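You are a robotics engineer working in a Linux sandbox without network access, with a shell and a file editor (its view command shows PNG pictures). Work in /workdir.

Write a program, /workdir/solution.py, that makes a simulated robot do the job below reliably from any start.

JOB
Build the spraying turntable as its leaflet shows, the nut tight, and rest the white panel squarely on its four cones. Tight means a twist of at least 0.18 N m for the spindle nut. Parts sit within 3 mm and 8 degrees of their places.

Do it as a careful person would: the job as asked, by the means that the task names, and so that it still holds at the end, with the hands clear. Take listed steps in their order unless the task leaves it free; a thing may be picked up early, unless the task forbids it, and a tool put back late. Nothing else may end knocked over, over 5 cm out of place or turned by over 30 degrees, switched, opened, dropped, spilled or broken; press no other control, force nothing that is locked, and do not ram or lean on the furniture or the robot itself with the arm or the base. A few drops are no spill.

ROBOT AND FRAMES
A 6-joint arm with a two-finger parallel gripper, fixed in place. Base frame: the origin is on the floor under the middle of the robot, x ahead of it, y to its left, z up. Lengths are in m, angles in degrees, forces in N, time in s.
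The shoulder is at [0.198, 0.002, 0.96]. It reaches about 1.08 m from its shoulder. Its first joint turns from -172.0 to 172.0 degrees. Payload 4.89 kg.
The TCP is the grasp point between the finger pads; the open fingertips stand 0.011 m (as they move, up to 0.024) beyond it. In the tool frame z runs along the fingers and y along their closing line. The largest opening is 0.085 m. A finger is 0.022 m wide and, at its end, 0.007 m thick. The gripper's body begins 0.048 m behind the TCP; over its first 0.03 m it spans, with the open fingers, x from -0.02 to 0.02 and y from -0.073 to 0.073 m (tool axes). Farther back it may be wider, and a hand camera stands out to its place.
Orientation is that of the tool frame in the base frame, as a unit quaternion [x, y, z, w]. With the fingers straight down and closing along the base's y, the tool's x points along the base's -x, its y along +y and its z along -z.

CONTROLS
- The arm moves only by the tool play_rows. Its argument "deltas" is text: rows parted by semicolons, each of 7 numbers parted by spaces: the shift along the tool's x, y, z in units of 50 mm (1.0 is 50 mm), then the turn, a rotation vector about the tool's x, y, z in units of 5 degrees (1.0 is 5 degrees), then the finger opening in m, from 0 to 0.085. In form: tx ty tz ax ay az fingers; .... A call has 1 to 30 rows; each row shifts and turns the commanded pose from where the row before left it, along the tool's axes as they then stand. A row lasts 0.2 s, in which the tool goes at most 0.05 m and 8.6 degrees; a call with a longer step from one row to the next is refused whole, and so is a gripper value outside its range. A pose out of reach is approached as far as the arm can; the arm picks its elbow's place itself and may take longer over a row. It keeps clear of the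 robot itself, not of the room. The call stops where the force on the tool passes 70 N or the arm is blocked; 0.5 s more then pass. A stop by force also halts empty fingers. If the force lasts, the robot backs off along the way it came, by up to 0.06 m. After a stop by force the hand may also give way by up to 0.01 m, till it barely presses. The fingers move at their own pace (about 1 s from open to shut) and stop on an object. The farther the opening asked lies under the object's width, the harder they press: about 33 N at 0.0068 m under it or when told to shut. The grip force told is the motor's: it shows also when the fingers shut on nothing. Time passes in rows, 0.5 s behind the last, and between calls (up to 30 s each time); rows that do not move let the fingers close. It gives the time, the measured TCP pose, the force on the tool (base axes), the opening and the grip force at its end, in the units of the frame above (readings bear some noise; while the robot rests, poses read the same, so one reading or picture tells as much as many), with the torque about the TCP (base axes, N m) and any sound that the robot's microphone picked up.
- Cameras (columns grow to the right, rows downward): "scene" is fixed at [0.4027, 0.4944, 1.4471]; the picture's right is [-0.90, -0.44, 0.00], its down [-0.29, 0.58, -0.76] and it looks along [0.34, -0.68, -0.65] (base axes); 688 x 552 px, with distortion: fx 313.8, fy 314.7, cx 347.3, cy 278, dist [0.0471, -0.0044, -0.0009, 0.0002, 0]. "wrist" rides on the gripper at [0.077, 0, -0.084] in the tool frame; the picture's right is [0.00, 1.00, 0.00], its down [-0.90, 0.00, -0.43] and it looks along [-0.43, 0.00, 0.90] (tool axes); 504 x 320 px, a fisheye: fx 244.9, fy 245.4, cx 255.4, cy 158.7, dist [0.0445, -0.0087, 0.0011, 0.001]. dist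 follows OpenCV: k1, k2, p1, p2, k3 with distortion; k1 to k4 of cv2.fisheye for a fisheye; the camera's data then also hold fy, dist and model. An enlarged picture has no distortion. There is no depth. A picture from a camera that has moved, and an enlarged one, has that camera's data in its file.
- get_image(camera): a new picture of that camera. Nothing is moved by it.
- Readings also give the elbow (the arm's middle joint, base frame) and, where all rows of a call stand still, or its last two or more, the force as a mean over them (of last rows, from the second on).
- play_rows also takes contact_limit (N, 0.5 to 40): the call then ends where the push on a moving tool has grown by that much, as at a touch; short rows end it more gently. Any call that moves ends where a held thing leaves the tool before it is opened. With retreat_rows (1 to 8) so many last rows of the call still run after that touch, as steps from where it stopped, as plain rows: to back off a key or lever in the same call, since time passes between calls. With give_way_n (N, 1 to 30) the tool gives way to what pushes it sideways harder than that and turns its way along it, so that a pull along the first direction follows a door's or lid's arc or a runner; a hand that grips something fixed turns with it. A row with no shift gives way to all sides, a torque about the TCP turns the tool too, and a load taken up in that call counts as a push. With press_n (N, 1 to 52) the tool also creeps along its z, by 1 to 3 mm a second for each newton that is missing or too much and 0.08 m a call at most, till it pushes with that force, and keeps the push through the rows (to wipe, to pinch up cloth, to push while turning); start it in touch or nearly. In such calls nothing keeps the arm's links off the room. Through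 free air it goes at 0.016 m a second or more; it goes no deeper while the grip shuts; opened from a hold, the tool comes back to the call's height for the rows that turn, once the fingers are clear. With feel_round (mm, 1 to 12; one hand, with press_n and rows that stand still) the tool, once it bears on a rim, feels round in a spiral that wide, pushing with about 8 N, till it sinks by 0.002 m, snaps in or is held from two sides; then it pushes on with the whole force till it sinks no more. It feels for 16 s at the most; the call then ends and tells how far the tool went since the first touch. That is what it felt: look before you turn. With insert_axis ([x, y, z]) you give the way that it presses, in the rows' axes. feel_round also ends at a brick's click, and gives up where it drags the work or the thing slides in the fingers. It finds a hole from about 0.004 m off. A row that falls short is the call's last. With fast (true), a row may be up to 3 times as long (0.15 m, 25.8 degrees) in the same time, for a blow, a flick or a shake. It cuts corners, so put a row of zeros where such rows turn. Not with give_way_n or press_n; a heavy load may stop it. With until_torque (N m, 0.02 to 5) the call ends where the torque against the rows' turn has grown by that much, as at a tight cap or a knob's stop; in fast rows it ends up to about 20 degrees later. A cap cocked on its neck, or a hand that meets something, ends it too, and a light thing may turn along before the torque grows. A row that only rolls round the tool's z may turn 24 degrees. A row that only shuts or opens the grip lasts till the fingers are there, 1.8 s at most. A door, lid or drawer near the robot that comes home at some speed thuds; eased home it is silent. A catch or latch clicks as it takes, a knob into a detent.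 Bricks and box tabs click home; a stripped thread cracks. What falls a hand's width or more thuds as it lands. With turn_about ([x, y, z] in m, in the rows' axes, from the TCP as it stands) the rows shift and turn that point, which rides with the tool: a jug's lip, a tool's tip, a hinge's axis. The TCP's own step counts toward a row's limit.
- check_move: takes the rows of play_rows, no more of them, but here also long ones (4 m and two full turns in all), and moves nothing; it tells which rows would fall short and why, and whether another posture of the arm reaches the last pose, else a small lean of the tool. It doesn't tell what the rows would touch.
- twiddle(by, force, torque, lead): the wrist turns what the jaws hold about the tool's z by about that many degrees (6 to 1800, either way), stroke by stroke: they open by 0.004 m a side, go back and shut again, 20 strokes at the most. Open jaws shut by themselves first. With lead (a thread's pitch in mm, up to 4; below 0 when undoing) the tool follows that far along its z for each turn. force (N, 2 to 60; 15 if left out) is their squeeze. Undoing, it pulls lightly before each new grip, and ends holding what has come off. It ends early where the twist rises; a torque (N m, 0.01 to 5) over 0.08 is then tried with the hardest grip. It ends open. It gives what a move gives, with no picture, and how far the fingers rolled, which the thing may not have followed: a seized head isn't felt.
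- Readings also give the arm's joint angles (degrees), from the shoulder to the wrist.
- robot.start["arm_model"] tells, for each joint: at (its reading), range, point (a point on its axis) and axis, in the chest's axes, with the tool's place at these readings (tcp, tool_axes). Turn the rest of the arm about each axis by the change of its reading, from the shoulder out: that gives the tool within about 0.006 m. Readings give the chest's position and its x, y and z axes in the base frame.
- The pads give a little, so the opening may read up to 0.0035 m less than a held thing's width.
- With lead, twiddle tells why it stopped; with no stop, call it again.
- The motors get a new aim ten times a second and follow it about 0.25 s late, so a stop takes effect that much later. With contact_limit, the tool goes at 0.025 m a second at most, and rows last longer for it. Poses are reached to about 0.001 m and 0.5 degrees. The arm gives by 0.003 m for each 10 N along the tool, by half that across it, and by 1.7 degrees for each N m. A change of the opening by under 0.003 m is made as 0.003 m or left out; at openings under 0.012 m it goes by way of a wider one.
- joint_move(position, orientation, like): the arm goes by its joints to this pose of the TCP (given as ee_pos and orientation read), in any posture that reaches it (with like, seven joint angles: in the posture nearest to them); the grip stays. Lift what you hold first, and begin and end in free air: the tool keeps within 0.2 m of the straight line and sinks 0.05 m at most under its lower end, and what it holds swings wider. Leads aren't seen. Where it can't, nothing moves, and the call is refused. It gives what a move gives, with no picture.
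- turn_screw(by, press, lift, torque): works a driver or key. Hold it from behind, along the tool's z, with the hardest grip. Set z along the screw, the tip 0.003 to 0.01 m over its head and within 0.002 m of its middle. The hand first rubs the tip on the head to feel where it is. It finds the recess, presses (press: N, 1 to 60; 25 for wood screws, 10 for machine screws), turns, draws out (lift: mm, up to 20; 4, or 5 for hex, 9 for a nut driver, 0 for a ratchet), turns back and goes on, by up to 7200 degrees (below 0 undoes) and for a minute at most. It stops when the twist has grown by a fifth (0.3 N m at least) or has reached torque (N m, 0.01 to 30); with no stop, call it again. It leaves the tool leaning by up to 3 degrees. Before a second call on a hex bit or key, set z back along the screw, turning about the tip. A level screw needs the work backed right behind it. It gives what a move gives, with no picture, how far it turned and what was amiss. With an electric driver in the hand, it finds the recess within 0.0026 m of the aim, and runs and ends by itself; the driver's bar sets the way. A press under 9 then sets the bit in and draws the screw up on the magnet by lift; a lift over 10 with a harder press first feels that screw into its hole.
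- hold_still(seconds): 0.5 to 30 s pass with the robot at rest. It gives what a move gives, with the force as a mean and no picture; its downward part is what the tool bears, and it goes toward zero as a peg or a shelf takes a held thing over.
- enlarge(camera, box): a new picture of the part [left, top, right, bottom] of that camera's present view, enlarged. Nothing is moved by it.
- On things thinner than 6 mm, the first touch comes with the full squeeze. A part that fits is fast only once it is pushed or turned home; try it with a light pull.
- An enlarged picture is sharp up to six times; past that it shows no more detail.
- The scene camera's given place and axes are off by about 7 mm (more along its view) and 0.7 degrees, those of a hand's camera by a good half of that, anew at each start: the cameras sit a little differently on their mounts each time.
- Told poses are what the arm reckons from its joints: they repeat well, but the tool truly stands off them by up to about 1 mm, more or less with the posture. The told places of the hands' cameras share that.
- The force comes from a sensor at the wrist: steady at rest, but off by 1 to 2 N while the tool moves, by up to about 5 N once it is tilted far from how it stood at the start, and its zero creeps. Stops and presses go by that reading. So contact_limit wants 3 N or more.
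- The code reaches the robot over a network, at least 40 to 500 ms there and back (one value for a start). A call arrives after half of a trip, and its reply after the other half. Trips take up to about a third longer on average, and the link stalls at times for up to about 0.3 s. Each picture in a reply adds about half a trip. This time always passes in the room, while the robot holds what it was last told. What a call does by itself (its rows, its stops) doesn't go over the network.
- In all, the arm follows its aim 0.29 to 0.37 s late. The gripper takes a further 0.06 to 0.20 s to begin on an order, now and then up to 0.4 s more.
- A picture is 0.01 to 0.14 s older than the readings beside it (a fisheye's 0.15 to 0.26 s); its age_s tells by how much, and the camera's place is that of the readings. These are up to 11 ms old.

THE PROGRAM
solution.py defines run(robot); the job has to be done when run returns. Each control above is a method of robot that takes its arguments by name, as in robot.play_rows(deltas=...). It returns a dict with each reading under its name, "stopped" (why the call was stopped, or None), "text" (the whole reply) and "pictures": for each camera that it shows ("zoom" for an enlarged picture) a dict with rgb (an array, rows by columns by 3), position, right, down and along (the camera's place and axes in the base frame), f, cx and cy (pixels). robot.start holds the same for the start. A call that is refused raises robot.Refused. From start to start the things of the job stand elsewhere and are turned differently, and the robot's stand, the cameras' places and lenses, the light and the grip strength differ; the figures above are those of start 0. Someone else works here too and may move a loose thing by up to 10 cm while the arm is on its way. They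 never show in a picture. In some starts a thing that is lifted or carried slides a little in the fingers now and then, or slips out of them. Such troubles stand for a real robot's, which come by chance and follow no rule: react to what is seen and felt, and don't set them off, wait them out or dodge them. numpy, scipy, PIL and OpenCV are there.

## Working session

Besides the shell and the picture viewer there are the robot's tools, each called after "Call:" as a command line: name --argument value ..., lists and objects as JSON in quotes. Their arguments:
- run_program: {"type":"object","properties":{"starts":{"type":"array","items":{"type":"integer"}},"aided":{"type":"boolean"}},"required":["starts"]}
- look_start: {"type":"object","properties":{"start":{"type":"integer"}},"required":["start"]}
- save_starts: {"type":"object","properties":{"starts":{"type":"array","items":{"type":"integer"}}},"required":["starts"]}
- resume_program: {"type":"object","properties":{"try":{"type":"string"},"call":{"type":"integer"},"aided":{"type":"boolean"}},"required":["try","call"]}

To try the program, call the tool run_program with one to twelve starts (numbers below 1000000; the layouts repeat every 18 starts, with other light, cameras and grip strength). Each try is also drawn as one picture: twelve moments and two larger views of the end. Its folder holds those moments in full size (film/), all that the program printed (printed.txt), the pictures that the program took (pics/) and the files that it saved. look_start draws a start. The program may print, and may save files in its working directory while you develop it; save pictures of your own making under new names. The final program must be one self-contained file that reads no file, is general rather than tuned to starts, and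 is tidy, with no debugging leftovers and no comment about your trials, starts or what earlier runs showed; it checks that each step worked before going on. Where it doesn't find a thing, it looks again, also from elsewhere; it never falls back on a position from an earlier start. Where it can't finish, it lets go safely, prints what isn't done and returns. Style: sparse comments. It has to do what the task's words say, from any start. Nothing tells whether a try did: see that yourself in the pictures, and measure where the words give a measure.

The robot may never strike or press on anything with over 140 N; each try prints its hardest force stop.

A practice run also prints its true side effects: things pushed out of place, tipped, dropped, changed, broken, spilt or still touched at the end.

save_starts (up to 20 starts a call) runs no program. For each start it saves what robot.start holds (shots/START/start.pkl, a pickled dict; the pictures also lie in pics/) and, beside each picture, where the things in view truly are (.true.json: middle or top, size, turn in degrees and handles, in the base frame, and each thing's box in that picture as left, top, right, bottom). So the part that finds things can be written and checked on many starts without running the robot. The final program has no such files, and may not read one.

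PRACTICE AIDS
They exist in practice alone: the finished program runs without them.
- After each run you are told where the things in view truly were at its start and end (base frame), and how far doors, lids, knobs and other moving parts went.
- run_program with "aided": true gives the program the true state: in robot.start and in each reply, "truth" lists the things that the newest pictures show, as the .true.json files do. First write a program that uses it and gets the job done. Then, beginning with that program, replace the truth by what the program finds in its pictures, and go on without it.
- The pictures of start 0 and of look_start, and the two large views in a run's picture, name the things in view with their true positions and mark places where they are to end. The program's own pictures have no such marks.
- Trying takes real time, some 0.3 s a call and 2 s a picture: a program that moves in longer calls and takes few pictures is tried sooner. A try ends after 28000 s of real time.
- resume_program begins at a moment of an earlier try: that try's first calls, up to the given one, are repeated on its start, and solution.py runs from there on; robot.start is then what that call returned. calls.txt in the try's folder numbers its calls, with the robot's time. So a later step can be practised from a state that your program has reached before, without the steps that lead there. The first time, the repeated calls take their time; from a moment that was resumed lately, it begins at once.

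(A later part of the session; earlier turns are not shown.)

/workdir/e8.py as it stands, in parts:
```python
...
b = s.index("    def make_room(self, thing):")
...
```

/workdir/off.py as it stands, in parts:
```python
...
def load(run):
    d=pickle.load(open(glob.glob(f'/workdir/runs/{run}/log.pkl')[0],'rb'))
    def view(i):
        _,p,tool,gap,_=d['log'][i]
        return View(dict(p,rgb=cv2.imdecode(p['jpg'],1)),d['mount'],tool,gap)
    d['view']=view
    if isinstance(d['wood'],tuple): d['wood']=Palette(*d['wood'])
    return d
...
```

View /workdir/chk.png

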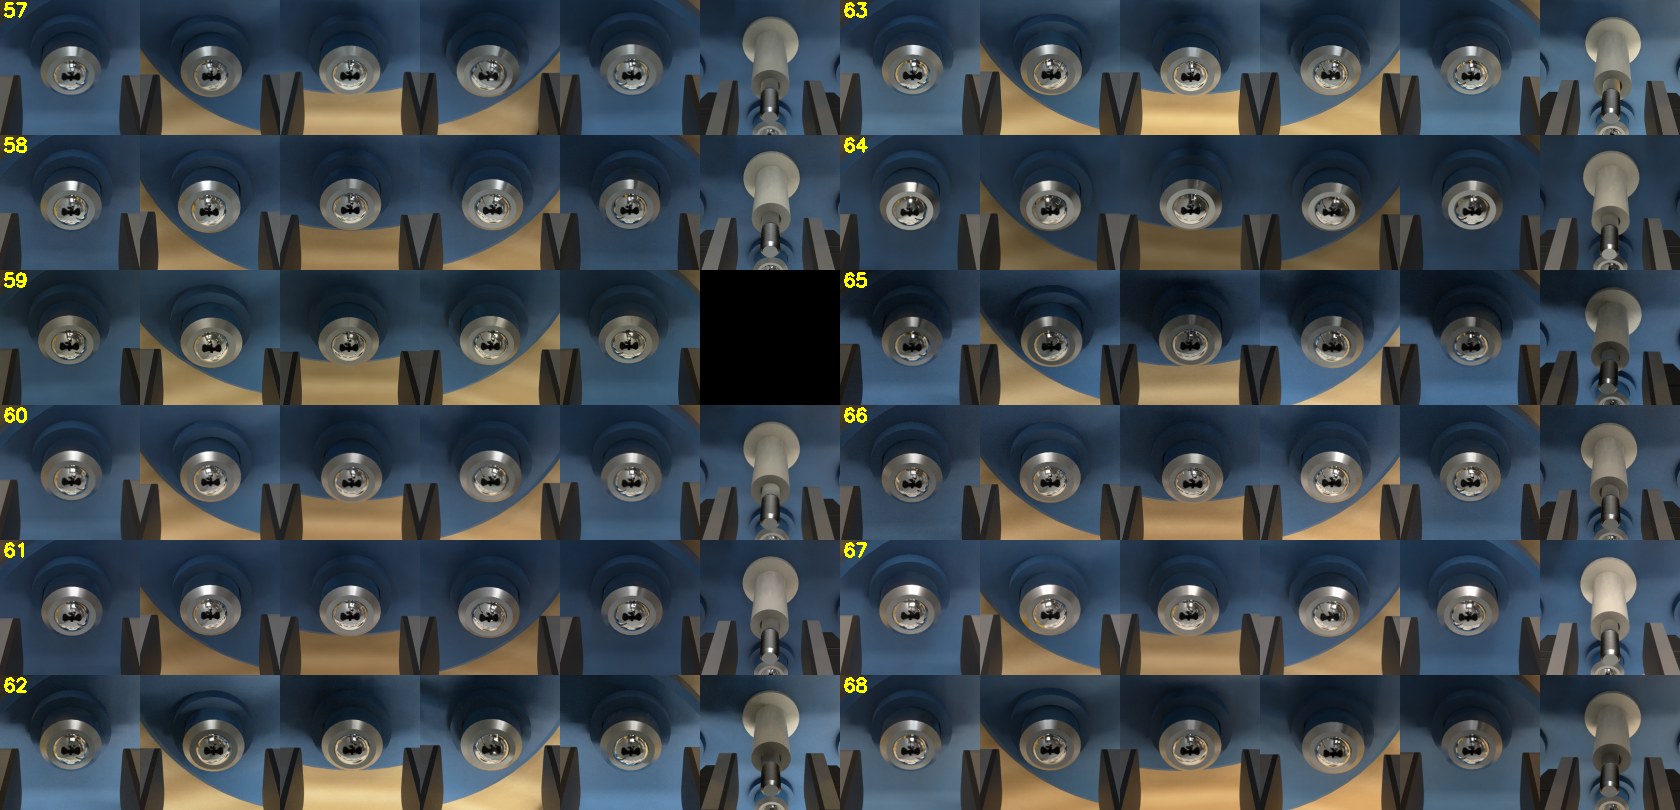

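```bash
cd /workdir && python3 - <<'E'
import json,glob,cv2,numpy as np
def pics(s):
    return sorted(glob.glob(f'runs/027_start{s}/pics/*_zoom.png'),key=lambda f:int(f.split('/')[-1].split('_')[0]))
def tile(f):
    t=cv2.resize(cv2.imread(f),(150,140),interpolation=cv2.INTER_AREA); cv2.putText(t,f.split('/')[-1][:3],(3,14),0,.5,(0,255,255),1); return t
a=pics(59); b=pics(63)
A=[tile(f) for f in a[43:53]]
B=[tile(f) for f in b[18:58]]
cv2.imwrite('chk.png',np.vstack([np.hstack(A)]+[np.hstack(B[i:i+10]) for i in range(0,40,10)]))
E
```

```text
(no output)
```

View /workdir/chk.png

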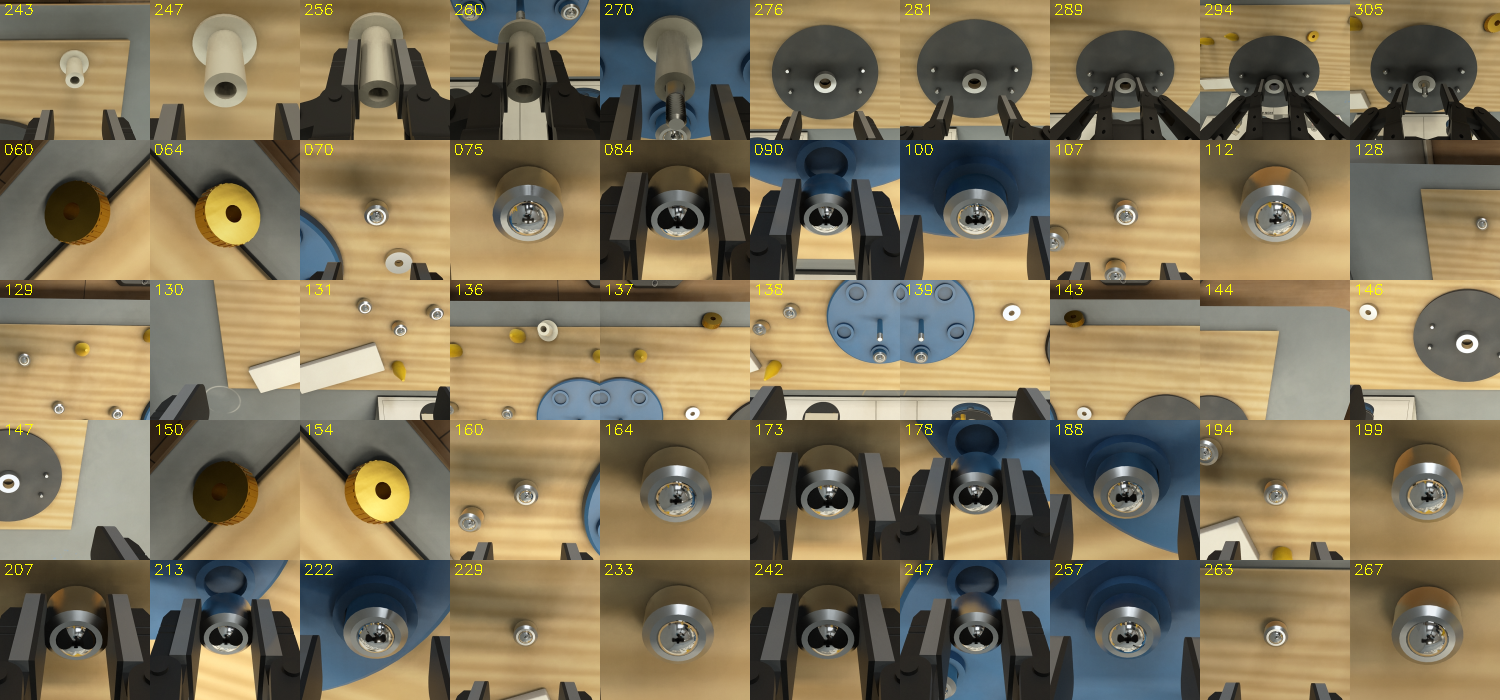

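```bash
cd /workdir && python3 - <<'E'
import json,cv2,numpy as np
for n in ('075','112','164','199','233','267'):
    f=f'runs/027_start63/pics/{n}_zoom.json'; j=json.load(open(f)); im=cv2.imread(f[:-4]+'png')
    ray=np.array(j['along'])+np.array(j['right'])*(im.shape[1]/2-j['cx'])/j['f']+np.array(j['down'])*(im.shape[0]/2-j['cy'])/j['f']
    print(n,(np.array(j['position'])+(.761-j['position'][2])/ray[2]*ray).round(3))
E
python3 -c "import ast;ast.parse(open('solution.py').read())"; grep -n -E "open\(|truth|imwrite|note\(|pickle" solution.py; grep -c "" solution.py
```

```text
075 [ 0.539 -0.027  0.761]
112 [ 0.557 -0.33   0.761]
164 [ 0.596 -0.287  0.761]
199 [ 0.627 -0.341  0.761]
233 [ 0.587 -0.4    0.761]
267 [ 0.495 -0.464  0.761]
1531
```

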